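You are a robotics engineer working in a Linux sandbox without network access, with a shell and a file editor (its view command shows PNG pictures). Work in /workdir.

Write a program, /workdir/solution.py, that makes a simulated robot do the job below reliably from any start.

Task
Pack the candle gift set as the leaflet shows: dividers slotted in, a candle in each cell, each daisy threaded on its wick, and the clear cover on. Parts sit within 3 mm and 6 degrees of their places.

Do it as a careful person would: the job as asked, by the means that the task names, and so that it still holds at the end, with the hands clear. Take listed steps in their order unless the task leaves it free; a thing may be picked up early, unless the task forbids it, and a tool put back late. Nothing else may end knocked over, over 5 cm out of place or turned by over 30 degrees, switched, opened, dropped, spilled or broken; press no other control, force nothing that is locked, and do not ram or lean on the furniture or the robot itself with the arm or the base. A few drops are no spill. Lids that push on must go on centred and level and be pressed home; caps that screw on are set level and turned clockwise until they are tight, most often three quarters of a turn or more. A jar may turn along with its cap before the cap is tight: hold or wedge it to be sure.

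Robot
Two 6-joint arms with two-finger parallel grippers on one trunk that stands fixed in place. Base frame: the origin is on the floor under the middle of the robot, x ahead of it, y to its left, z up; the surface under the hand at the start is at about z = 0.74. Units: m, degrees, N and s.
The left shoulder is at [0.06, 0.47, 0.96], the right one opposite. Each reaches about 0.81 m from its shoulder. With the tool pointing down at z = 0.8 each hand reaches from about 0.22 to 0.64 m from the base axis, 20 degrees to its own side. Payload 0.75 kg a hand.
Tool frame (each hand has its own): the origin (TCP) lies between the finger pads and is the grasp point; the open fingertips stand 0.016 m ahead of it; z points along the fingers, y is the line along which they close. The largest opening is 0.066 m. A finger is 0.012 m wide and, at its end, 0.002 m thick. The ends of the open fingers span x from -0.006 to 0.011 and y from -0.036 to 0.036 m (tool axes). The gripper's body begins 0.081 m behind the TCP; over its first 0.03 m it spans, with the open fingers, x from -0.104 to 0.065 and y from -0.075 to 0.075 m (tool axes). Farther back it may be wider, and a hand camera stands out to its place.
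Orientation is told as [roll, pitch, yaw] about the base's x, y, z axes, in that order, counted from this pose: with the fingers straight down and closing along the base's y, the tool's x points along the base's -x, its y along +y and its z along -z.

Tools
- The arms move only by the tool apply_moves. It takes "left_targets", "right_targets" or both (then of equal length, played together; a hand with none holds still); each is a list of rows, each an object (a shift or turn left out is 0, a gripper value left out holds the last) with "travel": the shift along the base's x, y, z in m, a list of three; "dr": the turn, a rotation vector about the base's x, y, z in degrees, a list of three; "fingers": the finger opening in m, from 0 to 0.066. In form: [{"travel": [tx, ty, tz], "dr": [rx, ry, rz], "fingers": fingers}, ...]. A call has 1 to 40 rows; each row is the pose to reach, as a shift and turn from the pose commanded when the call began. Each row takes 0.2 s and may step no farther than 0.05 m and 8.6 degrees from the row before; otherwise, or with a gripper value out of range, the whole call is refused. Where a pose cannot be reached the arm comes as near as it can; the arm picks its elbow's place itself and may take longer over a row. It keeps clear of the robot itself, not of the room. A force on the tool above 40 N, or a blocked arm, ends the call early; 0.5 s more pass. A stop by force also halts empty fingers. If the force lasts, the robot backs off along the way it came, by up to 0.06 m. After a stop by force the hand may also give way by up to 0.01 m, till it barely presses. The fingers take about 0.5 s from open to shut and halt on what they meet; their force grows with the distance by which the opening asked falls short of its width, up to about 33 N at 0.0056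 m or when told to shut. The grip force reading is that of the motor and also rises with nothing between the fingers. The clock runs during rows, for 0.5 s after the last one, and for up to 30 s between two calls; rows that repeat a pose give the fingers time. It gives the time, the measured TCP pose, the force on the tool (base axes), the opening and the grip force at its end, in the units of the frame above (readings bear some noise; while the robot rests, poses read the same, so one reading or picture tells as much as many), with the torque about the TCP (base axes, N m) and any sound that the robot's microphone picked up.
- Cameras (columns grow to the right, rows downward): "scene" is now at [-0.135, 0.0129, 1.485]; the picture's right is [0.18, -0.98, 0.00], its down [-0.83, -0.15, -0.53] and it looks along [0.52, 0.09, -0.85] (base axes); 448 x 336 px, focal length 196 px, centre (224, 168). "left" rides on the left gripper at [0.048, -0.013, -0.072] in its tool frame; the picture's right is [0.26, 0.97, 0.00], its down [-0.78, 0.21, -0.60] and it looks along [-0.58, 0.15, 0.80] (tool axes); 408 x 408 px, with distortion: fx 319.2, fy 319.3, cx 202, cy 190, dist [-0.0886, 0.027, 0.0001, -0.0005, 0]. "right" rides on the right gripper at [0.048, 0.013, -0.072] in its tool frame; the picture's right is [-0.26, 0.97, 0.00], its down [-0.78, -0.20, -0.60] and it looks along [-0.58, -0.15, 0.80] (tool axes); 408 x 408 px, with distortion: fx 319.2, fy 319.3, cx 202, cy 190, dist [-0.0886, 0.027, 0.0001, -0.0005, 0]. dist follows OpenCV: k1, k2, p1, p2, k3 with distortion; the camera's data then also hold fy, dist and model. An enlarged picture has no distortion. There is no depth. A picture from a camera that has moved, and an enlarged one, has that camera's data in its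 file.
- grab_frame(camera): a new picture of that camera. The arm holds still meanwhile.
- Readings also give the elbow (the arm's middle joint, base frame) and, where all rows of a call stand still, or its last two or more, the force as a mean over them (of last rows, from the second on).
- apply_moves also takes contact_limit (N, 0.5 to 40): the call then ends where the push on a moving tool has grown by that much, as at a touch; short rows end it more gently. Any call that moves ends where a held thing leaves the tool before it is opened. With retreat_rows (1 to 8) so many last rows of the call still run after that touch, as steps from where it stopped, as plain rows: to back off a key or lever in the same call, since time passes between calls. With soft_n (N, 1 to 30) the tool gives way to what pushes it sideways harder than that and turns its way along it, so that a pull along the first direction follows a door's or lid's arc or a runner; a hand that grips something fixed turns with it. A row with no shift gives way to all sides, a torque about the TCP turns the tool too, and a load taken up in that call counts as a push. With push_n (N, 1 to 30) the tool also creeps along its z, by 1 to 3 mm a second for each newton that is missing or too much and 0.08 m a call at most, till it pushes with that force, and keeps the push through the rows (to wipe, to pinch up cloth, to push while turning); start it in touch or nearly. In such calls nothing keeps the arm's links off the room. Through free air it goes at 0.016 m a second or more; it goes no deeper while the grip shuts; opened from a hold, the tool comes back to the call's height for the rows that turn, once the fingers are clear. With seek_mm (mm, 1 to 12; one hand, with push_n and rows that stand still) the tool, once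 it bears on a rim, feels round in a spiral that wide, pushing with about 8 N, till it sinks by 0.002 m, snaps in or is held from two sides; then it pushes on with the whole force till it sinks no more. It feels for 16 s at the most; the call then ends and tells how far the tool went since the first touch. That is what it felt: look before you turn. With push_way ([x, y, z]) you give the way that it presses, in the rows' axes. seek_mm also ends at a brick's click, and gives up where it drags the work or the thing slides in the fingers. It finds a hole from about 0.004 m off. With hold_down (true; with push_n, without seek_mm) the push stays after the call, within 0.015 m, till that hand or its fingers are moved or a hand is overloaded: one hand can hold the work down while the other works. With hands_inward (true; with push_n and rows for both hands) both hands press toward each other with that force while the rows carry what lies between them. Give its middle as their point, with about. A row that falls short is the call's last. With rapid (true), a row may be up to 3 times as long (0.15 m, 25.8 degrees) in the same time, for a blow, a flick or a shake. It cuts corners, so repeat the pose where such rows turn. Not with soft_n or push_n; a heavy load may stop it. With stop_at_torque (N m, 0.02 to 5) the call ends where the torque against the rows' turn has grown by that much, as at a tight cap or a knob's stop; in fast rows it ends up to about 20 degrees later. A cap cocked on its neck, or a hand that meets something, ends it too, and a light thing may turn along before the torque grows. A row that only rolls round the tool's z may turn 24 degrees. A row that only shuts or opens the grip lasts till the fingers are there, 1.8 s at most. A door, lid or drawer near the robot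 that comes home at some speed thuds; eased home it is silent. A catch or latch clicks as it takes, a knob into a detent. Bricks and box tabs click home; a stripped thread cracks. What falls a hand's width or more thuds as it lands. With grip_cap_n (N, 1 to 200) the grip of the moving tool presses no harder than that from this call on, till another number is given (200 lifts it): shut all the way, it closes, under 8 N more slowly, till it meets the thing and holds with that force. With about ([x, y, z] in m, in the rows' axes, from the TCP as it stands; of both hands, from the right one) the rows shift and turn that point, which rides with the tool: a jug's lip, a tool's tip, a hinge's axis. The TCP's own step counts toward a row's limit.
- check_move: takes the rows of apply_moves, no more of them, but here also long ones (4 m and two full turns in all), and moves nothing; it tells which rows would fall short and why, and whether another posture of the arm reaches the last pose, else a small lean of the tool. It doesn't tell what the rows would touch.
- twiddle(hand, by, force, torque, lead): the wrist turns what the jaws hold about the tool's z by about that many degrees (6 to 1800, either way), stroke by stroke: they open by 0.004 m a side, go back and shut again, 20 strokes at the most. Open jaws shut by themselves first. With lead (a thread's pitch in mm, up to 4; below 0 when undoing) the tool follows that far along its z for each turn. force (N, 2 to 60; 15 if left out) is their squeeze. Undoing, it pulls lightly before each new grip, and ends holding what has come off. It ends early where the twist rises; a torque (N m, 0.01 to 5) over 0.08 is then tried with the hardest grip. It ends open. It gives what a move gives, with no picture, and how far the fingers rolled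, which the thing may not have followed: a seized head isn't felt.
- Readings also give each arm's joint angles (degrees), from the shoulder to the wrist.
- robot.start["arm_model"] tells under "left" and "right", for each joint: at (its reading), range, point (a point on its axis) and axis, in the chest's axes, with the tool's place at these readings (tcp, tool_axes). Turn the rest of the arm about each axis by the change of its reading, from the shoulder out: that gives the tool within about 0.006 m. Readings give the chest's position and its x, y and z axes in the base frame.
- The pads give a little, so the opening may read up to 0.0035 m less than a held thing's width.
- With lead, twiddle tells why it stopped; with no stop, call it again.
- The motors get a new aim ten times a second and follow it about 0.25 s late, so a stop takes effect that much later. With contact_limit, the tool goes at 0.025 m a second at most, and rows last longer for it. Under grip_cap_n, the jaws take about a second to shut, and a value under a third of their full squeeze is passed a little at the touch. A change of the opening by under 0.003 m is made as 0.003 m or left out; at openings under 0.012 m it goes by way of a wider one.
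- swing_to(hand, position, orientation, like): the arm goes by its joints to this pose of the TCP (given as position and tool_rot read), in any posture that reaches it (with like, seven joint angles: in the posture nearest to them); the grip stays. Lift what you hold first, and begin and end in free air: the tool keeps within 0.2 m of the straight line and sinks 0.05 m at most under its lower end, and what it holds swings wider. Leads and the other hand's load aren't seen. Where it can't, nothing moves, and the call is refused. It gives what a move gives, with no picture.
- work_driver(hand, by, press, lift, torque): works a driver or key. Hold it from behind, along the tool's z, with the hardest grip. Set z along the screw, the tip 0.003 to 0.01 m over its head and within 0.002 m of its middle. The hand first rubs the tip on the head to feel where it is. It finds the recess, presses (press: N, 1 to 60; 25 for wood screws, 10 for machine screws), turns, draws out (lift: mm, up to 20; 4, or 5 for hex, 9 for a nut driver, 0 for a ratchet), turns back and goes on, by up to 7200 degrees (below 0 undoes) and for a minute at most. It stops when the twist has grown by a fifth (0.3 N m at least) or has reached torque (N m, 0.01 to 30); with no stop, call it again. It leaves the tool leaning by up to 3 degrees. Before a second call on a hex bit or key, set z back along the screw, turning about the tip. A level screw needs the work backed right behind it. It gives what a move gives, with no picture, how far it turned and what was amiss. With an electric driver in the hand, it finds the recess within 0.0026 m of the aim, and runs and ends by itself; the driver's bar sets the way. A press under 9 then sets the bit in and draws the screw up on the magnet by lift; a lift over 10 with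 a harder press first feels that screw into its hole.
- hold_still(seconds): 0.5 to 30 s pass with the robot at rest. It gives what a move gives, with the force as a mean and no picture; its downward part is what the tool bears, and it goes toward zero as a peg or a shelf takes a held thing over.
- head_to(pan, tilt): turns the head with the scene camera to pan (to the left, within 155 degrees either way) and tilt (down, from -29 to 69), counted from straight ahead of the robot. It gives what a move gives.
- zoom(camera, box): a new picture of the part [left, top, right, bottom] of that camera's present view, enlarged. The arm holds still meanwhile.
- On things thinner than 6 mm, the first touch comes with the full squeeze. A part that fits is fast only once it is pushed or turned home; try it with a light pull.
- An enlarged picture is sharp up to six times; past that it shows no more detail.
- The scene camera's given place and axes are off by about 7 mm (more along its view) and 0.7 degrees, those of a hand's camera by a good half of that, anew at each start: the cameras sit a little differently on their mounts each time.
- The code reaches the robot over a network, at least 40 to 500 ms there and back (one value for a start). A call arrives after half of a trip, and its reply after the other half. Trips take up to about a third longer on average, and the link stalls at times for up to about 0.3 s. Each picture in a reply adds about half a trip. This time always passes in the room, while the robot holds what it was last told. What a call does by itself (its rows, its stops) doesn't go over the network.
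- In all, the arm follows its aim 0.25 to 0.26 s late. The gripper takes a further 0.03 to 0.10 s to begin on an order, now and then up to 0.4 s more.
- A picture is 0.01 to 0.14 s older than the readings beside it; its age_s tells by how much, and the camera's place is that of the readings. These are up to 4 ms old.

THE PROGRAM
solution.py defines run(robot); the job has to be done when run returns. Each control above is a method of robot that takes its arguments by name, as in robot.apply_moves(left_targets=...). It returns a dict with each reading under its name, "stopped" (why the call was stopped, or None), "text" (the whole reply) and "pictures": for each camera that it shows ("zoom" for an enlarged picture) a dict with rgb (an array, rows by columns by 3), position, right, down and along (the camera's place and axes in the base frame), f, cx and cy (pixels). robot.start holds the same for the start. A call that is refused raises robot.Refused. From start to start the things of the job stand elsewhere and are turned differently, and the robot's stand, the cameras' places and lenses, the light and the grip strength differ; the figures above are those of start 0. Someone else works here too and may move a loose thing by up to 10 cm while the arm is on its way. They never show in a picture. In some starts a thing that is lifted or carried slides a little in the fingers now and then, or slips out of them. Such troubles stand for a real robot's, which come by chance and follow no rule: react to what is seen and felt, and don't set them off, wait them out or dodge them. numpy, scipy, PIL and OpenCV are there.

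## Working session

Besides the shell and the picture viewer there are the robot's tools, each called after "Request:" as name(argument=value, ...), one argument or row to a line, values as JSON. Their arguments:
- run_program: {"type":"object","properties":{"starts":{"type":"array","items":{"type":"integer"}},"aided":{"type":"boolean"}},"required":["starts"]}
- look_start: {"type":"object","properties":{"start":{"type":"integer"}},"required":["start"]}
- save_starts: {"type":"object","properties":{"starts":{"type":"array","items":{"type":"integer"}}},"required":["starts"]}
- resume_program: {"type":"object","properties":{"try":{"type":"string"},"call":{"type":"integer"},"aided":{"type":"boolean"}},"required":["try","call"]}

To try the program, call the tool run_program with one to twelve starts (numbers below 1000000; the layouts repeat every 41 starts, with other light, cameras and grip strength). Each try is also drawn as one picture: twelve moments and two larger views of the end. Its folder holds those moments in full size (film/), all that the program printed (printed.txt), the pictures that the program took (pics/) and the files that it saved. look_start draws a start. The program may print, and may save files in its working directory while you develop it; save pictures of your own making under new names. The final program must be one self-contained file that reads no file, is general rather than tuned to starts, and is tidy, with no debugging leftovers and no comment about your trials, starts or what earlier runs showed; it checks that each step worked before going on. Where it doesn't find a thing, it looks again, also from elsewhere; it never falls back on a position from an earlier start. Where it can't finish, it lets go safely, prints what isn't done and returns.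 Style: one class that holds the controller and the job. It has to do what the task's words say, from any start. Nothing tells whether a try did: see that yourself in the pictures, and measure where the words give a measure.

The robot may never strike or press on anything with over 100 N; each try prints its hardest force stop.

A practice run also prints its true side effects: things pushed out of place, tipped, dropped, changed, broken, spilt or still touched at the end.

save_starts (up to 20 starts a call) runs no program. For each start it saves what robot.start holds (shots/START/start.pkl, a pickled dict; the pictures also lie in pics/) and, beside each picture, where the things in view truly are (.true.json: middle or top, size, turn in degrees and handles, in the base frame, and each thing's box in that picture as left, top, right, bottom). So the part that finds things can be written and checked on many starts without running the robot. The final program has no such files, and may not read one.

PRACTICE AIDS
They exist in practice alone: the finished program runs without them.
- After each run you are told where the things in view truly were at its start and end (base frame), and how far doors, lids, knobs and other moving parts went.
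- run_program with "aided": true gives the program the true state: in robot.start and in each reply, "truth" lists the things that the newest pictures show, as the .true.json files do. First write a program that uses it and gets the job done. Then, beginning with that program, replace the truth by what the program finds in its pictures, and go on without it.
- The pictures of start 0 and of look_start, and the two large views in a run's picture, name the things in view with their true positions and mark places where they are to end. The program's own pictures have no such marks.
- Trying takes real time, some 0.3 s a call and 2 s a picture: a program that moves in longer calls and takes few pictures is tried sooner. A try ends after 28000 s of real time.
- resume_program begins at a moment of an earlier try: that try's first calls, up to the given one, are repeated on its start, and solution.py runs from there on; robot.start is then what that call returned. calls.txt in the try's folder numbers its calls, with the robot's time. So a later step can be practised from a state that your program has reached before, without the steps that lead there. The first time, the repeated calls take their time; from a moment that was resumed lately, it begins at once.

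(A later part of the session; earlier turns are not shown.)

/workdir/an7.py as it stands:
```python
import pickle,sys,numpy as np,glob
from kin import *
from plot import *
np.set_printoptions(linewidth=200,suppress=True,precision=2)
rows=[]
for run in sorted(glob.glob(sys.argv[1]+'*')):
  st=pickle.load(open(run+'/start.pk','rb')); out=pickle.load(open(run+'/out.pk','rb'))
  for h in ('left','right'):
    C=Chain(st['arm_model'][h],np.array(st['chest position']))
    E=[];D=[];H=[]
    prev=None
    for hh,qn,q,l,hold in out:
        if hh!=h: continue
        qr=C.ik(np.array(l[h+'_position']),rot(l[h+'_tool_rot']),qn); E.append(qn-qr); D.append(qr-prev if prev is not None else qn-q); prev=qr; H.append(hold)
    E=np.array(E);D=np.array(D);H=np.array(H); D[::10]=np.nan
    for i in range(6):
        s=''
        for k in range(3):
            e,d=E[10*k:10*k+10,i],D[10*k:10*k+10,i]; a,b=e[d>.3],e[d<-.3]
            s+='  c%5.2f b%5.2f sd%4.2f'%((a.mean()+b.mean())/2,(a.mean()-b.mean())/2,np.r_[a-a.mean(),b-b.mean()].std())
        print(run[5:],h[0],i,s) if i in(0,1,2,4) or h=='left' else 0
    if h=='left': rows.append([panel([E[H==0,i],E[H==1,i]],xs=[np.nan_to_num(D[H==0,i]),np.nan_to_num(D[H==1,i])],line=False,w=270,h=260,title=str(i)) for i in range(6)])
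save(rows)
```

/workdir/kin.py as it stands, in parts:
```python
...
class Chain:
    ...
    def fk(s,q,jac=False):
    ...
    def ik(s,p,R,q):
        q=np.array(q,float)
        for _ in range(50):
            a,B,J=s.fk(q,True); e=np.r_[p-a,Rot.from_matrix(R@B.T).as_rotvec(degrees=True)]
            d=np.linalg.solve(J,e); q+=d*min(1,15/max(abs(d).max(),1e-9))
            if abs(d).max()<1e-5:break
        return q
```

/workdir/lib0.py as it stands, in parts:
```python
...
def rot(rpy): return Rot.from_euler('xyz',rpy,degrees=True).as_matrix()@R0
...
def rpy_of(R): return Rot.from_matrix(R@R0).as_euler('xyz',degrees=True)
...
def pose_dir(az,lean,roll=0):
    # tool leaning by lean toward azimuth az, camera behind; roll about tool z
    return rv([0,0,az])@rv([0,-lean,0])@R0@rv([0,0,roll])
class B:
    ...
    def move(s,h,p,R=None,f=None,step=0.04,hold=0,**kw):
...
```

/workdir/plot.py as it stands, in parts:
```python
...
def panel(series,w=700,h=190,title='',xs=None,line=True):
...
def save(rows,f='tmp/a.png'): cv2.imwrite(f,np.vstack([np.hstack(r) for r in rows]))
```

Request:
run_program(
  starts=[4,5],
)

```text
start 4: the program ran to its end; ended at 98 s after 70 calls; force stops 0; side effects: none; picture: runs/011_start4/film.png
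truly, at the start (base frame, m): long divider middle [0.406, 0.18, 0.766], turned -90.0 degrees; short divider middle [0.365, 0.335, 0.766], turned -90.0 degrees; short divider middle [0.365, 0.18, 0.766], turned -90.0 degrees; short divider middle [0.365, 0.025, 0.766], turned -90.0 degrees; ivory tulip candle middle [0.578, -0.02, 0.783], turned -90.0 degrees; ivory tulip candle middle [0.58, -0.149, 0.783], turned -65.0 degrees; teal wax daisy middle [0.297, 0.162, 0.753], turned 93.0 degrees; ivory tulip candle middle [0.299, -0.07, 0.783], turned 172.0 degrees; lilac tulip candle middle [0.482, -0.065, 0.783], turned 80.0 degrees; lilac tulip candle middle [0.382, -0.159, 0.783], turned 84.0 degrees; ivory tulip candle middle [0.451, -0.186, 0.783], turned 59.0 degrees; ivory tulip candle middle [0.422, -0.02, 0.783], turned -90.0 degrees; teal wax daisy middle [0.319, 0.048, 0.753], turned 119.0 degrees; ivory tulip candle middle [0.422, -0.098, 0.783], turned -90.0 degrees; orange wax daisy middle [0.51, -0.118, 0.753], turned 92.0 degrees; clear cover middle [0.517, 0.55, 0.799], turned -38.0 degrees
truly, at the end (base frame, m): long divider middle [0.406, 0.18, 0.766], turned -90.0 degrees; short divider middle [0.365, 0.335, 0.766], turned -90.0 degrees; short divider middle [0.365, 0.18, 0.766], turned -90.0 degrees; short divider middle [0.365, 0.025, 0.766], turned -90.0 degrees; ivory tulip candle middle [0.578, -0.02, 0.783], turned -90.0 degrees; ivory tulip candle middle [0.58, -0.149, 0.783], turned -65.0 degrees; teal wax daisy middle [0.297, 0.162, 0.753], turned 93.0 degrees; ivory tulip candle middle [0.299, -0.07, 0.783], turned 172.0 degrees; lilac tulip candle middle [0.482, -0.065, 0.783], turned 80.0 degrees; lilac tulip candle middle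 [0.382, -0.159, 0.783], turned 84.0 degrees; ivory tulip candle middle [0.451, -0.186, 0.783], turned 59.0 degrees; ivory tulip candle middle [0.422, -0.02, 0.783], turned -90.0 degrees; teal wax daisy middle [0.319, 0.048, 0.753], turned 119.0 degrees; ivory tulip candle middle [0.422, -0.098, 0.783], turned -90.0 degrees; clear cover middle [0.517, 0.55, 0.799], turned -38.0 degrees; purple work board middle [0.453, 0.18, 0.75], turned -90.0 degrees
[0.3614, 0.3988, 1.0443] [0.2, 1.2, -0.1] 1.6
[0.3601, -0.399, 1.0438] [-0.3, 1.4, -0.1] 3.5

start 5: the program ran to its end; ended at 90 s after 70 calls; force stops 0; side effects: none; picture: runs/011_start5/film.png
truly, at the start (base frame, m): long divider middle [0.406, 0.28, 0.766], turned -90.0 degrees; short divider middle [0.365, 0.435, 0.766], turned -90.0 degrees; short divider middle [0.365, 0.28, 0.766], turned -90.0 degrees; short divider middle [0.365, 0.125, 0.766], turned -90.0 degrees; ivory tulip candle middle [0.587, 0.059, 0.783], turned 75.0 degrees; ivory tulip candle middle [0.481, 0.013, 0.783], turned 57.0 degrees; teal wax daisy middle [0.423, 0.47, 0.753], turned 32.0 degrees; ivory tulip candle middle [0.581, -0.109, 0.783], turned -90.0 degrees; pink wax daisy middle [0.31, 0.438, 0.753], turned 137.0 degrees; lilac tulip candle middle [0.59, -0.01, 0.783], turned 109.0 degrees; lilac tulip candle middle [0.324, -0.006, 0.783], turned -113.0 degrees; ivory tulip candle middle [0.499, -0.12, 0.784], turned -139.0 degrees; pink wax daisy middle [0.3, 0.551, 0.753], turned 127.0 degrees; ivory tulip candle middle [0.422, 0.08, 0.783], turned -90.0 degrees; teal wax daisy middle [0.294, 0.179, 0.753], turned 150.0 degrees; ivory tulip candle middle [0.404, -0.053, 0.783], turned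 21.0 degrees
truly, at the end (base frame, m): long divider middle [0.406, 0.28, 0.766], turned -90.0 degrees; short divider middle [0.365, 0.435, 0.766], turned -90.0 degrees; short divider middle [0.365, 0.28, 0.766], turned -90.0 degrees; short divider middle [0.365, 0.125, 0.766], turned -90.0 degrees; ivory tulip candle middle [0.587, 0.059, 0.783], turned 75.0 degrees; ivory tulip candle middle [0.481, 0.013, 0.783], turned 57.0 degrees; teal wax daisy middle [0.423, 0.47, 0.753], turned 32.0 degrees; ivory tulip candle middle [0.581, -0.109, 0.783], turned -90.0 degrees; pink wax daisy middle [0.31, 0.438, 0.753], turned 137.0 degrees; lilac tulip candle middle [0.59, -0.01, 0.783], turned 109.0 degrees; lilac tulip candle middle [0.324, -0.006, 0.783], turned -113.0 degrees; ivory tulip candle middle [0.499, -0.12, 0.784], turned -139.0 degrees; pink wax daisy middle [0.3, 0.551, 0.753], turned 127.0 degrees; ivory tulip candle middle [0.422, 0.08, 0.783], turned -90.0 degrees; teal wax daisy middle [0.294, 0.179, 0.753], turned 150.0 degrees; ivory tulip candle middle [0.404, -0.053, 0.783], turned 21.0 degrees
[0.3604, 0.3985, 1.0434] [0.4, 1.4, 0.2] 1.5
[0.3619, -0.3987, 1.0438] [-0.3, 0.9, -0.2] 3.1
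```

```bash
cd /workdir; python3 an7.py runs/011_ 2>&1 | grep -v -i warn
```

```text
011_start4 l 0   c 0.05 b-0.11 sd0.10  c 0.07 b 0.15 sd0.07  c-0.12 b 0.06 sd0.08
011_start4 l 1   c-1.45 b 0.98 sd0.15  c-0.66 b 0.50 sd0.15  c-1.38 b 0.95 sd0.10
011_start4 l 2   c-0.56 b 0.55 sd0.29  c-0.53 b 0.49 sd0.13  c-0.24 b 0.50 sd0.22
011_start4 l 3   c 0.04 b 0.10 sd0.19  c 0.04 b 0.23 sd0.15  c 0.05 b 0.11 sd0.14
011_start4 l 4   c 0.04 b 0.26 sd0.28  c 0.11 b 0.16 sd0.18  c-0.04 b 0.23 sd0.15
011_start4 l 5   c 0.17 b 0.12 sd0.19  c-0.05 b 0.12 sd0.21  c 0.02 b 0.10 sd0.09
011_start4 r 0   c 0.17 b-0.01 sd0.04  c 0.10 b 0.09 sd0.07  c 0.09 b-0.01 sd0.10
011_start4 r 1   c-1.17 b 0.91 sd0.14  c-0.68 b 0.63 sd0.10  c-1.21 b 0.86 sd0.13
011_start4 r 2   c-0.55 b 0.37 sd0.19  c-0.32 b 0.31 sd0.10  c-0.29 b 0.12 sd0.34
011_start4 r 4   c 0.03 b 0.28 sd0.19  c 0.01 b 0.15 sd0.15  c-0.08 b 0.11 sd0.35
011_start5 l 0   c 0.11 b-0.07 sd0.07  c 0.11 b 0.09 sd0.16  c-0.14 b 0.00 sd0.08
011_start5 l 1   c-1.02 b 0.88 sd0.06  c-0.57 b 0.55 sd0.13  c-1.11 b 0.97 sd0.20
011_start5 l 2   c-1.00 b 0.45 sd0.17  c-0.58 b 0.28 sd0.15  c-0.42 b 0.36 sd0.32
011_start5 l 3   c 0.07 b 0.20 sd0.02  c-0.01 b 0.18 sd0.18  c 0.04 b 0.20 sd0.05
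011_start5 l 4   c 0.11 b 0.21 sd0.18  c 0.24 b 0.27 sd0.15  c-0.11 b 0.09 sd0.18
011_start5 l 5   c 0.11 b 0.06 sd0.19  c 0.14 b 0.23 sd0.20  c-0.06 b 0.08 sd0.23
011_start5 r 0   c 0.04 b 0.02 sd0.10  c 0.05 b 0.18 sd0.08  c 0.03 b-0.10 sd0.18
011_start5 r 1   c-1.14 b 0.94 sd0.06  c-0.63 b 0.59 sd0.14  c-1.31 b 0.79 sd0.21
011_start5 r 2   c-0.82 b 0.25 sd0.18  c-0.38 b 0.46 sd0.18  c-0.28 b 0.01 sd0.15
011_start5 r 4   c 0.25 b 0.15 sd0.26  c 0.04 b 0.14 sd0.10  c-0.03 b 0.01 sd0.30
```

View /workdir/tmp/a.png

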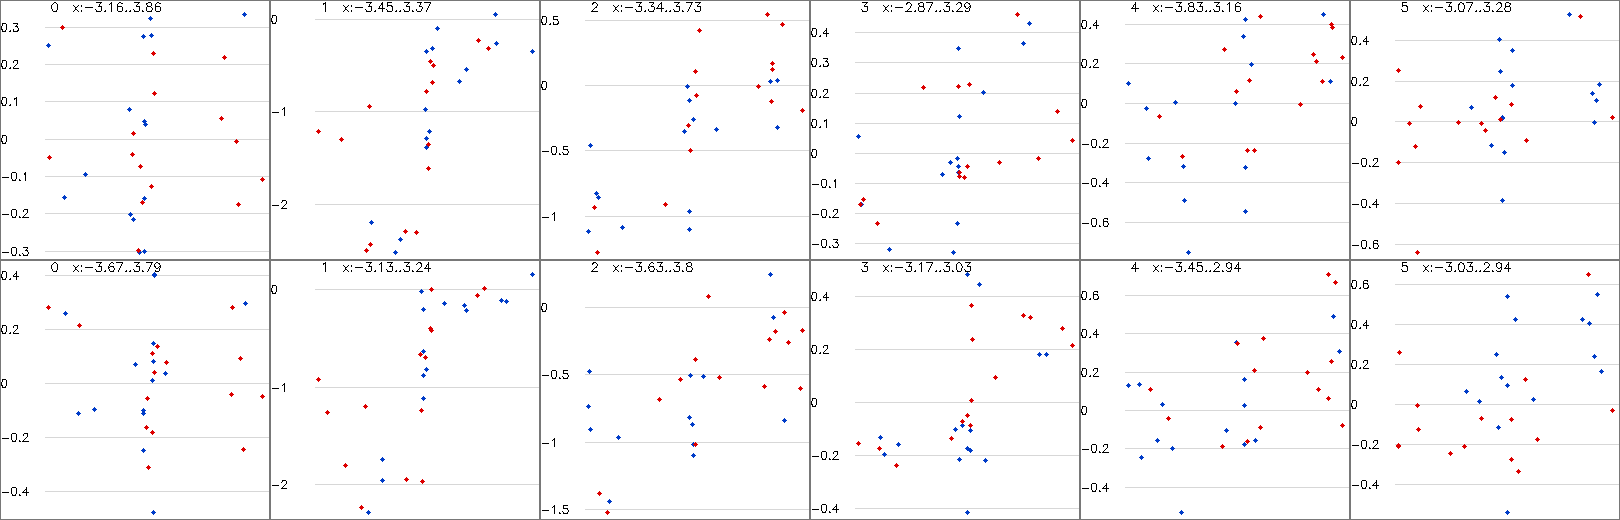

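```bash
cd /workdir; cat lib0.py kin.py > solution.py; cat >> solution.py <<'E'
def run(robot):
    b=B(robot); b.quiet=True; st=robot.start
    pickle.dump(st,open('start.pk','wb'))
    out=[]
    h='left'
    C=Chain(st['arm_model'][h],np.array(st['chest position']))
    p=np.array([0.5,0.12,0.90]);R=pose_dir(-40,12)
    b.last=robot.swing_to(hand=h,position=list(p),orientation=list(rpy_of(R))); b.cmd[h]=[p,R]
    q=C.ik(p,R,np.array(b.last[h+'_joint angles'])[[0,1,3,4,5,6]])
    q=q+[0,0,0,0,0,0]
    pp,RR=C.fk(q+[0,2,2,0,0,0]); b.move(h,pp,RR); pp,RR=C.fk(q+[0,1,0.8,0,0,0]); b.move(h,pp,RR,hold=3); q=q+[0,1,0.8,0,0,0]
    for j,step,seq in ((0,.03,[1]*22+[-1]*28),(4,.04,[1]*22+[-1]*28),(2,.06,[1]*18+[-1]*28),(1,.1,[1]*16+[-1]*32)):
        for d in seq:
            q=q.copy(); q[j]+=d*step
            pp,RR=C.fk(q); b.move(h,pp,RR); out.append((j,q,b.last))
        q=q.copy(); q[j]-=sum(seq)*step*0.5
    pickle.dump(out,open('out.pk','wb'))
E
cat > an8.py <<'E'
import pickle,sys,numpy as np,glob
from kin import *
from plot import *
run=sys.argv[1];h='left'
st=pickle.load(open(run+'/start.pk','rb')); out=pickle.load(open(run+'/out.pk','rb'))
C=Chain(st['arm_model'][h],np.array(st['chest position']))
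rows=[]
for j in (0,4,2,1):
    o=[x for x in out if x[0]==j]
    Qc=np.array([x[1] for x in o]);Qr=np.array([C.ik(np.array(x[2][h+'_position']),rot(x[2][h+'_tool_rot']),x[1]) for x in o]);P=np.array([x[2][h+'_position'] for x in o])*1e3
    Pc=np.array([C.fk(q)[0] for q in Qc])*1e3
    e=np.array([np.cos(-.67),np.sin(-.67),0]);M=np.array([e,np.cross([0,0,1],e),[0,0,1]])
    rows.append([panel([Qc[:,j]-Qc[0,j],Qr[:,j]-Qc[0,j]],title=f'q{j}',h=250),panel(list(((P-P[0])@M.T).T),title='radial,tang,z mm',h=250)])
save(rows)
E
```

```text
(no output)
```

Request:
run_program(
  starts=[4],
)

```text
start 4: the program ran to its end; ended at 189 s after 197 calls; force stops 0; side effects: none; picture: runs/012_start4/film.png
truly, at the start (base frame, m): long divider middle [0.406, 0.18, 0.766], turned -90.0 degrees; short divider middle [0.365, 0.335, 0.766], turned -90.0 degrees; short divider middle [0.365, 0.18, 0.766], turned -90.0 degrees; short divider middle [0.365, 0.025, 0.766], turned -90.0 degrees; ivory tulip candle middle [0.578, -0.02, 0.783], turned -90.0 degrees; ivory tulip candle middle [0.58, -0.149, 0.783], turned -65.0 degrees; teal wax daisy middle [0.297, 0.162, 0.753], turned 93.0 degrees; ivory tulip candle middle [0.299, -0.07, 0.783], turned 172.0 degrees; lilac tulip candle middle [0.482, -0.065, 0.783], turned 80.0 degrees; lilac tulip candle middle [0.382, -0.159, 0.783], turned 84.0 degrees; ivory tulip candle middle [0.451, -0.186, 0.783], turned 59.0 degrees; ivory tulip candle middle [0.422, -0.02, 0.783], turned -90.0 degrees; teal wax daisy middle [0.319, 0.048, 0.753], turned 119.0 degrees; ivory tulip candle middle [0.422, -0.098, 0.783], turned -90.0 degrees; orange wax daisy middle [0.51, -0.118, 0.753], turned 92.0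 degrees; clear cover middle [0.517, 0.55, 0.799], turned -38.0 degrees
truly, at the end (base frame, m): long divider middle [0.406, 0.18, 0.766], turned -90.0 degrees; short divider middle [0.365, 0.335, 0.766], turned -90.0 degrees; short divider middle [0.365, 0.18, 0.766], turned -90.0 degrees; short divider middle [0.365, 0.025, 0.766], turned -90.0 degrees; ivory tulip candle middle [0.578, -0.02, 0.783], turned -90.0 degrees; ivory tulip candle middle [0.58, -0.149, 0.783], turned -65.0 degrees; teal wax daisy middle [0.297, 0.162, 0.753], turned 93.0 degrees; ivory tulip candle middle [0.299, -0.07, 0.783], turned 172.0 degrees; lilac tulip candle middle [0.482, -0.065, 0.783], turned 80.0 degrees; lilac tulip candle middle [0.382, -0.159, 0.783], turned 84.0 degrees; ivory tulip candle middle [0.451, -0.186, 0.783], turned 59.0 degrees; ivory tulip candle middle [0.422, -0.02, 0.783], turned -90.0 degrees; teal wax daisy middle [0.319, 0.048, 0.753], turned 119.0 degrees; ivory tulip candle middle [0.422, -0.098, 0.783], turned -90.0 degrees; orange wax daisy middle [0.51, -0.118, 0.753], turned 92.0 degrees; clear cover middle [0.517, 0.55, 0.799], turned -38.0 degrees
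```

```bash
cd /workdir; python3 an8.py runs/012_start4
```

```text
(no output)
```

View /workdir/tmp/a.png

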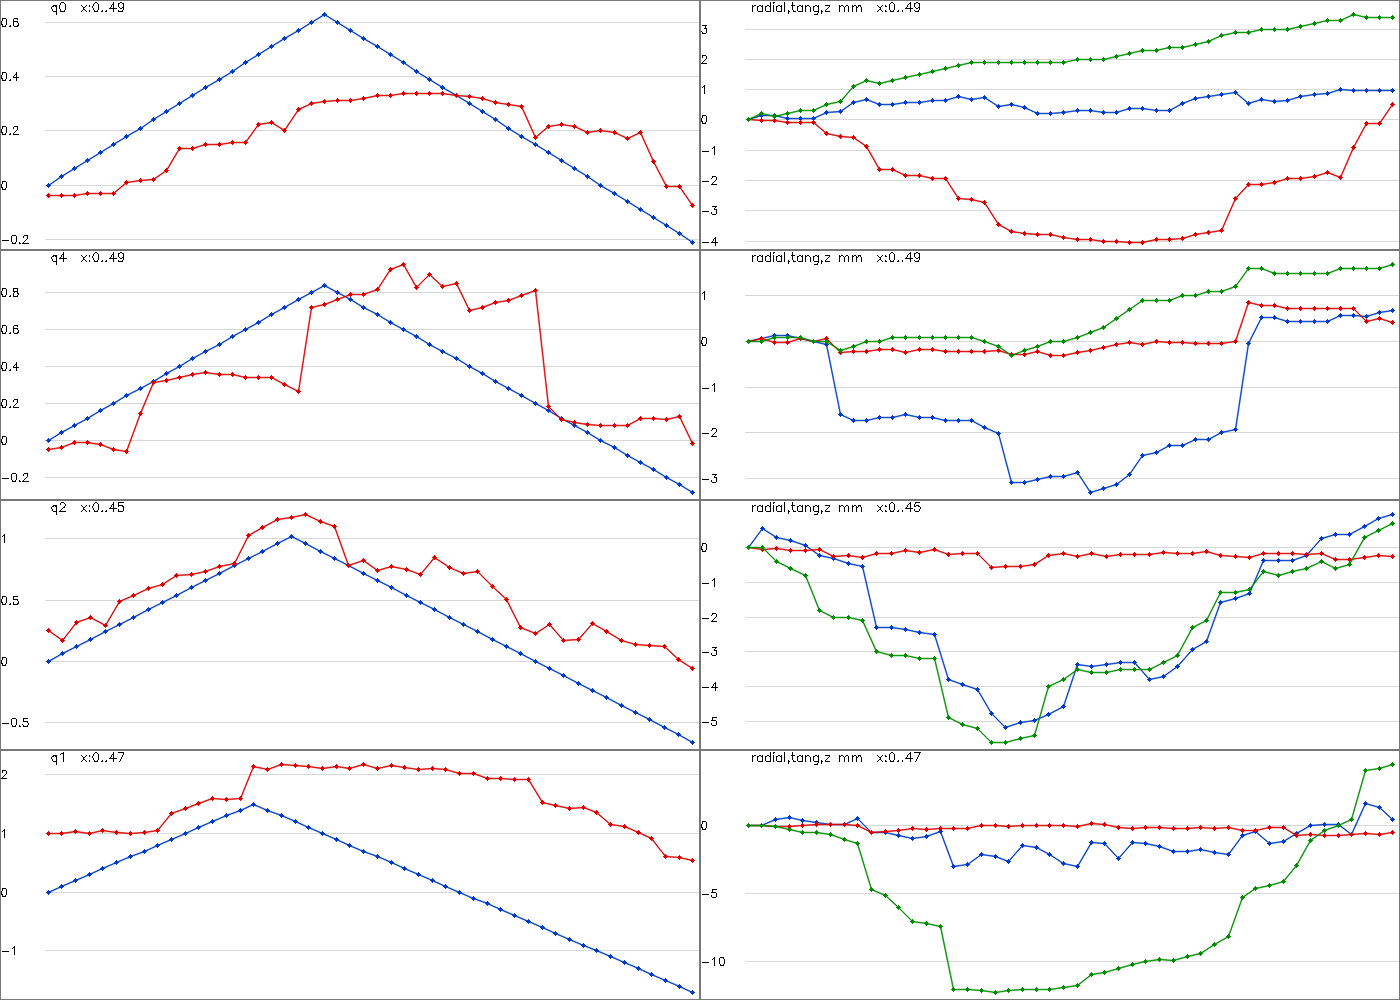

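```bash
cd /workdir; cat lib0.py kin.py > solution.py; cat >> solution.py <<'E'
def run(robot):
    b=B(robot); b.quiet=True; st=robot.start
    np.set_printoptions(precision=2,suppress=True,linewidth=200)
    h='left'
    C=Chain(st['arm_model'][h],np.array(st['chest position']))
    p=np.array([0.5,0.12,0.90]);R=pose_dir(-40,12)
    b.last=robot.swing_to(hand=h,position=list(p),orientation=list(rpy_of(R))); b.cmd[h]=[p,R]
    q0=C.ik(p,R,np.array(b.last[h+'_joint angles'])[[0,1,3,4,5,6]])
    def play(qs):
        p0,Ra=b.cmd[h]; rows=[]
        for q in qs:
            pp,RR=C.fk(q); rows.append({'travel':list(pp-p0),'dr':list(Rot.from_matrix(RR@Ra.T).as_rotvec(degrees=True))})
        b.last=robot.apply_moves(left_targets=rows); b.cmd[h]=[pp,RR]
        return np.array(b.last[h+'_position'])-pp
    rng=np.random.default_rng(0)
    e=np.array([np.cos(-.67),np.sin(-.67),0]);M=np.array([e,np.cross([0,0,1],e),[0,0,1]])
    W=np.array([0,0,0,1,1,0.]);A=np.array([1,-2.2,-1.5,1,1,1.]);Q=np.array([1,0,0,0,1,0.]);E2=np.array([1,0,1.5,0,0,0])
    for name,mask,pat in (('wrist fast',W,[1.5,0]),('wrist slow',W,[1.5,1,.5,0]),('wrist big',W,[3,3,1.5,0]),('wrist hold',W,[1.5,1.5,0,0]),('all',A,[1.5,1.5,.75,0]),('all slow',A,[1.5,1.5,1.1,.8,.5,.25,0,0]),('q0q4',Q,[1.2,1.2,.6,0]),('q0q2',E2,[1.2,1.2,.6,0])):
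        out=[];play([q0+A*2,q0+A*2,q0-A,q0-A,q0])
        for k in range(9):
            q=q0+(mask!=0)*rng.uniform(-.3,.3,6)
            out.append(M@play([q+mask*a for a in pat])*1e3)
        out=np.array(out)[1:]; arc=out[:,0]-0.1*out[:,2]
        print(name,'mean',out.mean(0),'sd',out.std(0),'\n   rad',arc-arc.mean(),'tan',out[:,1]-out[:,1].mean())
E
```

```text
(no output)
```

Request:
run_program(
  starts=[4],
)

```text
start 4: the program crashed; ended at 2 s after 2 calls; force stops 0; side effects: none; picture: runs/013_start4/film.png
truly, at the start (base frame, m): long divider middle [0.406, 0.18, 0.766], turned -90.0 degrees; short divider middle [0.365, 0.335, 0.766], turned -90.0 degrees; short divider middle [0.365, 0.18, 0.766], turned -90.0 degrees; short divider middle [0.365, 0.025, 0.766], turned -90.0 degrees; ivory tulip candle middle [0.578, -0.02, 0.783], turned -90.0 degrees; ivory tulip candle middle [0.58, -0.149, 0.783], turned -65.0 degrees; teal wax daisy middle [0.297, 0.162, 0.753], turned 93.0 degrees; ivory tulip candle middle [0.299, -0.07, 0.783], turned 172.0 degrees; lilac tulip candle middle [0.482, -0.065, 0.783], turned 80.0 degrees; lilac tulip candle middle [0.382, -0.159, 0.783], turned 84.0 degrees; ivory tulip candle middle [0.451, -0.186, 0.783], turned 59.0 degrees; ivory tulip candle middle [0.422, -0.02, 0.783], turned -90.0 degrees; teal wax daisy middle [0.319, 0.048, 0.753], turned 119.0 degrees; ivory tulip candle middle [0.422, -0.098, 0.783], turned -90.0 degrees; orange wax daisy middle [0.51, -0.118, 0.753], turned 92.0 degrees; clear cover middle [0.517, 0.55, 0.799], turned -38.0 degrees
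truly, at the end (base frame, m): long divider middle [0.406, 0.18, 0.766], turned -90.0 degrees; short divider middle [0.365, 0.335, 0.766], turned -90.0 degrees; short divider middle [0.365, 0.18, 0.766], turned -90.0 degrees; short divider middle [0.365, 0.025, 0.766], turned -90.0 degrees; ivory tulip candle middle [0.578, -0.02, 0.783], turned -90.0 degrees; ivory tulip candle middle [0.58, -0.149, 0.783], turned -65.0 degrees; teal wax daisy middle [0.297, 0.162, 0.753], turned 93.0 degrees; ivory tulip candle middle [0.299, -0.07, 0.783], turned 172.0 degrees; lilac tulip candle middle [0.482, -0.065, 0.783], turned 80.0 degrees; lilac tulip candle middle [0.382, -0.159, 0.783], turned 84.0 degrees; ivory tulip candle middle [0.451, -0.186, 0.783], turned 59.0 degrees; ivory tulip candle middle [0.422, -0.02, 0.783], turned -90.0 degrees; teal wax daisy middle [0.319, 0.048, 0.753], turned 119.0 degrees; ivory tulip candle middle [0.422, -0.098, 0.783], turned -90.0 degrees; orange wax daisy middle [0.51, -0.118, 0.753], turned 92.0 degrees; clear cover middle [0.517, 0.55, 0.799], turned -38.0 degrees
Traceback (most recent call last):
  File "solution.py", line 101, in run
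    out=[];play([q0+A*2,q0+A*2,q0-A,q0-A,q0])
           ~~~~^^^^^^^^^^^^^^^^^^^^^^^^^^^^^^
  File "solution.py", line 95, in play
    b.last=robot.apply_moves(left_targets=rows); b.cmd[h]=[pp,RR]
           ~~~~~~~~~~~~~~~~~^^^^^^^^^^^^^^^^^^^
Refused: row 1 steps farther than a row can; nothing moved
```

```bash
cd /workdir && ls && cat lib0.py && cat kin.py && cat vis.py
```

```text
an1.py
an2.py
an3.py
an4.py
an5.py
an6.py
an7.py
an8.py
kin.py
lib0.py
mont.py
pics
pk.py
plot.py
runs
shots
solution.py
start0
tmp
vis.py
import numpy as np, pickle
from scipy.spatial.transform import Rotation as Rot
R0=np.diag([-1.,1,-1])
def rot(rpy): return Rot.from_euler('xyz',rpy,degrees=True).as_matrix()@R0
def rv(v): return Rot.from_rotvec(v,degrees=True).as_matrix()
def rpy_of(R): return Rot.from_matrix(R@R0).as_euler('xyz',degrees=True)
SH={'left':np.array([0.06,0.47,0.96]),'right':np.array([0.06,-0.47,0.96])}
def stretch(h,p,R): return np.linalg.norm(np.array(p)-0.2*R[:,2]-SH[h])
CAMP={'left':np.array([0.048,-0.013,-0.072]),'right':np.array([0.048,0.013,-0.072])}
def pose_dir(az,lean,roll=0):
    # tool leaning by lean toward azimuth az, camera behind; roll about tool z
    return rv([0,0,az])@rv([0,-lean,0])@R0@rv([0,0,roll])
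class B:
    def __init__(s,robot):
        s.r=robot; s.last=robot.start
        s.cmd={h:[np.array(robot.start[h+'_position']),R0.copy()] for h in ('left','right')}
        s.n=0; s.quiet=False; s.log=[]
    def move(s,h,p,R=None,f=None,step=0.04,hold=0,**kw):
        p0,Ra=s.cmd[h]
        R=Ra if R is None else (rot(R) if np.ndim(R)==1 else R)
        if stretch(h,p,R)>0.6: print('TOO FAR',h,p,stretch(h,p,R)); return
        d=np.array(p)-p0; r=Rot.from_matrix(R@Ra.T).as_rotvec(degrees=True)
        n=int(max(1,np.ceil(np.linalg.norm(d)/step),np.ceil(np.linalg.norm(r)/8)))
        rows=[{'travel':list(d*i/n),'dr':list(r*i/n)} for i in range(1,n+1)]
        rows+=[dict(rows[-1]) for _ in range(hold)]
        if f is not None:
            for q in rows:q['fingers']=f
        s.last=s.r.apply_moves(**{h+'_targets':rows},**kw)
        s.cmd[h]=[np.array(p,float),R]
        s.show(h)
        return s.last
    def show(s,h,tag=''):
        l=s.last; p,R=s.cmd[h]
        e=(np.array(l[h+'_position'])-p)*1e3; er=Rot.from_matrix(rot(l[h+'_tool_rot'])@R.T).as_rotvec(degrees=True)
        s.log.append((h,tag,p.copy(),R.copy(),{k:v for k,v in l.items() if k not in('pictures',)}))
        if not s.quiet: print(tag,h[0],'t',l['time_s'],np.round(p,4),'err',np.round(e,1),np.round(er,1),'F',l[h+'_wrist_force'],'o',l[h+'_opening'],l[h+'_grip_force'],l['stopped'] or '',flush=True)
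    def keep(s,r,tag):
        r=dict(r); r['last']={k:v for k,v in s.last.items() if k not in('pictures','truth')}; r['cmd']={h:[a.copy() for a in v] for h,v in s.cmd.items()}
        pickle.dump(r,open(f'{s.n:03d}_{tag}.pkl','wb')); s.n+=1
    def grab(s,cam,tag=''):
        r=s.r.grab_frame(camera=cam); s.keep(r,cam+tag); s.pic=r['pictures'][cam]; return r
    def zoom(s,cam,box,tag=''):
        r=s.r.zoom(camera=cam,box=[float(b) for b in box]); s.keep(r,'z'+cam+tag); return r
    def zoom_at(s,cam,p,w,tag=''):
        P=s.pic; d=np.array(p)-P['position']; z=d@P['along']
        u,v=P['cx']+P['f']*(d@P['right'])/z,P['cy']+P['f']*(d@P['down'])/z
        hw=P['f']*w/z/2; H,W=P['rgb'].shape[:2]; hh=hw*H/W
        u=np.clip(u,hw,W-hw);v=np.clip(v,hh,H-hh)
        return s.zoom(cam,[u-hw,v-hh,u+hw,v+hh],tag)
    def view(s,h,target,az,lean,dist,roll=0):
        R=pose_dir(az,lean,roll); c=CAMP[h]; d=R@(-c/np.linalg.norm(c))
        p=np.array(target)-d*(dist-np.linalg.norm(c))
        p0=s.cmd[h][0]
        return s.move(h,p,R,hold=2)
    def done(s): pickle.dump(s.log,open('log.pkl','wb'))
import numpy as np
from scipy.spatial.transform import Rotation as Rot
R0=np.diag([-1.,1,-1])
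def rv(v): return Rot.from_rotvec(v,degrees=True).as_matrix()
def rot(rpy): return Rot.from_euler('xyz',rpy,degrees=True).as_matrix()@R0
class Chain:
    def __init__(s,m,chest):
        idx=[0,1,3,4,5,6]
        s.q0=np.array(m['at'])[idx]; s.P=np.array(m['point'])[idx]+chest; A=np.array(m['axis'])[idx]; s.A=A/np.linalg.norm(A,axis=1)[:,None]
        s.p=np.array(m['tcp'])+chest; U,_,V=np.linalg.svd(np.array(m['tool_axes']).T); s.R=U@V
        s.rng=np.array(m['range'])[idx]
    def fk(s,q,jac=False):
        R=np.eye(3);t=np.zeros(3);ax=[];pt=[]
        for i in range(6):
            ax.append(R@s.A[i]);pt.append(R@s.P[i]+t)
            Ri=rv(s.A[i]*(q[i]-s.q0[i])); t=t+R@(s.P[i]-Ri@s.P[i]); R=R@Ri
        p=R@s.p+t
        if not jac: return p,R@s.R
        ax=np.array(ax);J=np.vstack([np.cross(ax,p-np.array(pt)).T*np.pi/180,ax.T])
        return p,R@s.R,J
    def ik(s,p,R,q):
        q=np.array(q,float)
        for _ in range(50):
            a,B,J=s.fk(q,True); e=np.r_[p-a,Rot.from_matrix(R@B.T).as_rotvec(degrees=True)]
            d=np.linalg.solve(J,e); q+=d*min(1,15/max(abs(d).max(),1e-9))
            if abs(d).max()<1e-5:break
        return q
import numpy as np, cv2
from scipy.spatial.transform import Rotation as Rot
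def rv(v): return Rot.from_rotvec(v).as_matrix()
class View:
    def __init__(s,P):
        s.rgb=np.asarray(P['rgb']); s.h,s.w=s.rgb.shape[:2]
        U,_,V=np.linalg.svd(np.array([P['right'],P['down'],P['along']],float).T); s.R=U@V; s.t=np.array(P['position'],float)
        s.R0=s.R.copy(); s.t0=s.t.copy()
        s.f=np.array([P['f'],P.get('fy',P['f'])]); s.c=np.array([P['cx'],P['cy']])-0.5; s.dist=np.array(P.get('dist',[0]*5),float)
        s.log=cv2.GaussianBlur(s.rgb.astype(np.float32),(0,0),0.5)
        s.dark=cv2.dilate((cv2.GaussianBlur(s.rgb,(0,0),1).max(2)<52).astype(np.uint8),np.ones((7,7),np.uint8))
    def pix(s,C):
        xy=C[...,:2]/np.maximum(C[...,2:],1e-3); x,y=xy[...,0],xy[...,1]; r2=np.minimum(x*x+y*y,1.5); k1,k2,p1,p2,k3=s.dist
        g=1+r2*(k1+r2*(k2+r2*k3))
        return np.stack([x*g+2*p1*x*y+p2*(r2+2*x*x),y*g+p1*(r2+2*y*y)+2*p2*x*y],-1)*s.f+s.c
    def project(s,P): return s.pix((np.asarray(P)-s.t)@s.R)
    def rays(s,uv):
        uv=np.asarray(uv,float); sh=uv.shape[:-1]
        xy=cv2.undistortPoints(uv.reshape(-1,1,2),np.array([[s.f[0],0,s.c[0]],[0,s.f[1],s.c[1]],[0,0,1]]),s.dist).reshape(-1,2)
        d=np.c_[xy,np.ones(len(xy))]@s.R.T
        return (d/np.linalg.norm(d,axis=1)[:,None]).reshape(sh+(3,))
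    def sample(s,im,uv):
        uv=np.asarray(uv,np.float32); u=uv.reshape(-1,uv.shape[-2],2) if uv.ndim>2 else uv[None]
        r=cv2.remap(im,u[...,0],u[...,1],cv2.INTER_LINEAR,borderMode=cv2.BORDER_REPLICATE)
        return r.reshape(uv.shape[:-1]+im.shape[2:])
def cast(o,d,boxes):
    lo=np.array([b[0] for b in boxes]);hi=np.array([b[1] for b in boxes])
    inv=1/np.where(abs(d)<1e-9,1e-9,d)
    a=(lo-o)[None]*inv[:,None];b=(hi-o)[None]*inv[:,None]
    n=np.minimum(a,b);t0=n.max(2);t1=np.maximum(a,b).min(2)
    t=np.where((t0<t1)&(t0>0),t0,9.);k=t.argmin(1);i=np.arange(len(d))
    return t[i,k],k,n[i,k].argmax(1)
G0=dict(Lo=.252,Wo=.128,tw=.002,H=.027,tf=.003,zf=.003,Lf=.265,Wf=.141,gap=.0036,rw=.003,rd=.004,rh=.022,pitch=.062,bx0=-.22,bx1=.10,by=.4,xl=-.107,xs=-.148,ys=.155,dt=.003,dh=.034,sw=.012,sd=.006,sh=.012,sl=.09,ss=.038,Ll=.246,Ls=.122)
def tray(g):
    B=[]
    def box(x0,x1,y0,y1,z0,z1,m): B.append((np.array([min(x0,x1),min(y0,y1),z0]),np.array([max(x0,x1),max(y0,y1),z1]),m))
    X,Y,tw=g['Wo']/2,g['Lo']/2,g['tw']
    box(-g['Wf']/2,g['Wf']/2,-g['Lf']/2,g['Lf']/2,0,g['tf'],'tray')
    for s in (1,-1):
        box(s*X,s*(X-tw),-Y,Y,g['tf'],g['H'],'tray'); box(-X,X,s*Y,s*(Y-tw),g['tf'],g['H'],'tray')
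        for t in (1,-1):
            a,b=t*g['gap']/2,t*(g['gap']/2+g['rw'])
            box(a,b,s*(Y-tw),s*(Y-tw-g['rd']),g['tf'],g['rh'],'tray')
            for k in (-1,0,1): box(s*(X-tw),s*(X-tw-g['rd']),k*g['pitch']+a,k*g['pitch']+b,g['tf'],g['rh'],'tray')
    box(-X+tw,X-tw,-Y+tw,Y-tw,0,g['zf'],'tray')
    for x,y,L,o in [(g['xl'],0,g['Ll'],g['sl'])]+[(g['xs'],k*g['ys'],g['Ls'],g['ss']) for k in (-1,0,1)]:
        box(x-g['dt']/2,x+g['dt']/2,y-L/2,y+L/2,0,g['dh'],'card')
        for s in (1,-1):
            for t in (1,-1): box(x+s*.0018,x+s*(.0018+g['sd']),y+t*o-g['sw']/2,y+t*o+g['sw']/2,0,g['sh'],'wood')
    box(g['bx0'],g['bx1'],-g['by'],g['by'],-.009,0,'board')
    box(-.5,.5,-1,1,-.03,-.009,'table')
    return B
def edge_points(boxes,step=.004):
    P=[];D=[];I=[]
    for n,(lo,hi,m) in enumerate(boxes):
        if m=='table':continue
        for ax in range(3):
            L=hi[ax]-lo[ax]
            if L<.008: continue
            k=max(1,int(round(L/(step*(4 if m=='board' else 1)),3))); fr=(np.arange(k)+.5)/k
            o=[a for a in range(3) if a!=ax]
            for i in (0,1):
                for j in (0,1):
                    F=np.zeros((k,3));F[:,ax]=fr;F[:,o[0]]=i;F[:,o[1]]=j
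                    P.append(F);D.append(np.tile(np.eye(3)[ax],(k,1)));I.append(np.full(k,n))
    return np.vstack(P),np.vstack(D),np.concatenate(I)
def pts(boxes,F,I):
    lo=np.array([b[0] for b in boxes]);hi=np.array([b[1] for b in boxes]); return lo[I]+F*(hi-lo)[I]
COL={('tray',1):(215,150,185),('tray',0):(150,80,110),('board',1):(125,115,150),('board',0):(100,70,45),('table',1):(190,192,195),('table',0):(100,100,100),('wood',1):(160,130,90),('wood',0):(105,80,50),('card',1):(205,205,200),('card',0):(140,130,120)}
def measure(v,boxes,T,P,D,rng):
    uv=v.project(P+T); ok=(uv[:,0]>3)&(uv[:,1]>3)&(uv[:,0]<v.w-4)&(uv[:,1]<v.h-4)&((P+T-v.t)@v.R[:,2]>.02)
    idx=np.flatnonzero(ok);P=P[idx];uv=uv[idx]
    tg=v.project(P+T+D[idx]*1e-3)-uv; n=np.c_[-tg[:,1],tg[:,0]]/np.linalg.norm(tg,axis=1)[:,None]
    o=v.t-T;d=P-o;r=np.linalg.norm(d,axis=1)
    col=np.log(np.array([[COL[(b[2],0)],COL[(b[2],1)]] for b in boxes])+8.)
    ta,ka,aa=cast(o,v.rays(uv+.3*n),boxes);tb,kb,ab=cast(o,v.rays(uv-.3*n),boxes)
    e=col[ka,(aa==2)*1]-col[kb,(ab==2)*1];m=np.linalg.norm(e,axis=1)
    ok=(abs(np.minimum(ta,tb)-r)<.002)&(m>.1)&(np.maximum(ta,tb)<8)&(v.sample(v.dark,uv)==0)
    idx,uv,n,e=idx[ok],uv[ok],n[ok],e[ok]/m[ok,None]
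    s=np.arange(-rng-1,rng+1.01,.5);q=uv[:,None]+s[None,:,None]*n[:,None];tt=np.c_[n[:,1],-n[:,0]][:,None]
    pr=sum(v.sample(v.log,q+k*tt) for k in(-1.5,0,1.5))/3;pr/=pr.mean(1,keepdims=True)+8
    g=np.einsum('nkc,nc->nk',pr[:,2:]-pr[:,:-2],e)*(v.sample(v.dark,q)[:,1:-1]==0);s=s[1:-1]
    pk=(g[:,1:-1]>=g[:,:-2])&(g[:,1:-1]>g[:,2:])&(g[:,1:-1]>.025)
    sc=np.where(pk,np.sqrt(np.maximum(g[:,1:-1],0))*np.exp(-.5*(s[1:-1]/(rng*.7))**2),0);k=sc.argmax(1)+1;i=np.arange(len(k))
    a,b,c=g[i,k-1],g[i,k],g[i,k+1];off=s[k]+.25*(a-c)/np.minimum(a-2*b+c,-1e-9);ok=sc.max(1)>0
    return idx[ok],(uv+off[:,None]*n)[ok],n[ok],len(idx)
def register(v,boxes,T,rngs=(30,20,12,8,5,3,2,2)):
    F,D,I=edge_points(boxes);P=pts(boxes,F,I)
    for rng in rngs:
        idx,m,n,tot=measure(v,boxes,T,P,D,rng)
        for it in range(4):
            Q=P[idx]+T;r=((v.project(Q)-m)*n).sum(1);J=[]
            for k in range(6):
                e=np.zeros(3);e[k%3]=1e-5
                Q2=Q+e if k<3 else Q+np.cross(e,Q-T)
                J.append((((v.project(Q2)-m)*n).sum(1)-r)/1e-5)
            J=np.array(J).T;sg=max(rng/5,.3);w=1/(1+(r/sg)**2)/sg**2
            x=-np.linalg.solve(J.T@(J*w[:,None])+np.diag([1/.003**2]*3+[1/.01**2]*3),J.T@(w*r))
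            Rr=rv(x[3:]).T;v.t=Rr@(v.t-T-x[:3])+T;v.R=Rr@v.R
    return idx,m,n,r,tot
def draw(v,boxes,T,res,sc=2):
    im=cv2.resize(v.rgb,None,fx=sc,fy=sc,interpolation=cv2.INTER_CUBIC).copy();idx,m,n,r,tot=res
    for a,b,c in zip(m,n,r):
        p=(a+b*c+.5)*sc-.5; cv2.circle(im,(int(p[0]*16),int(p[1]*16)),16,(0,255,0) if abs(c)<.6 else (255,0,0),-1,cv2.LINE_AA,4)
    return im[::-1,::-1] if v.R[2,1]>0 else im
```

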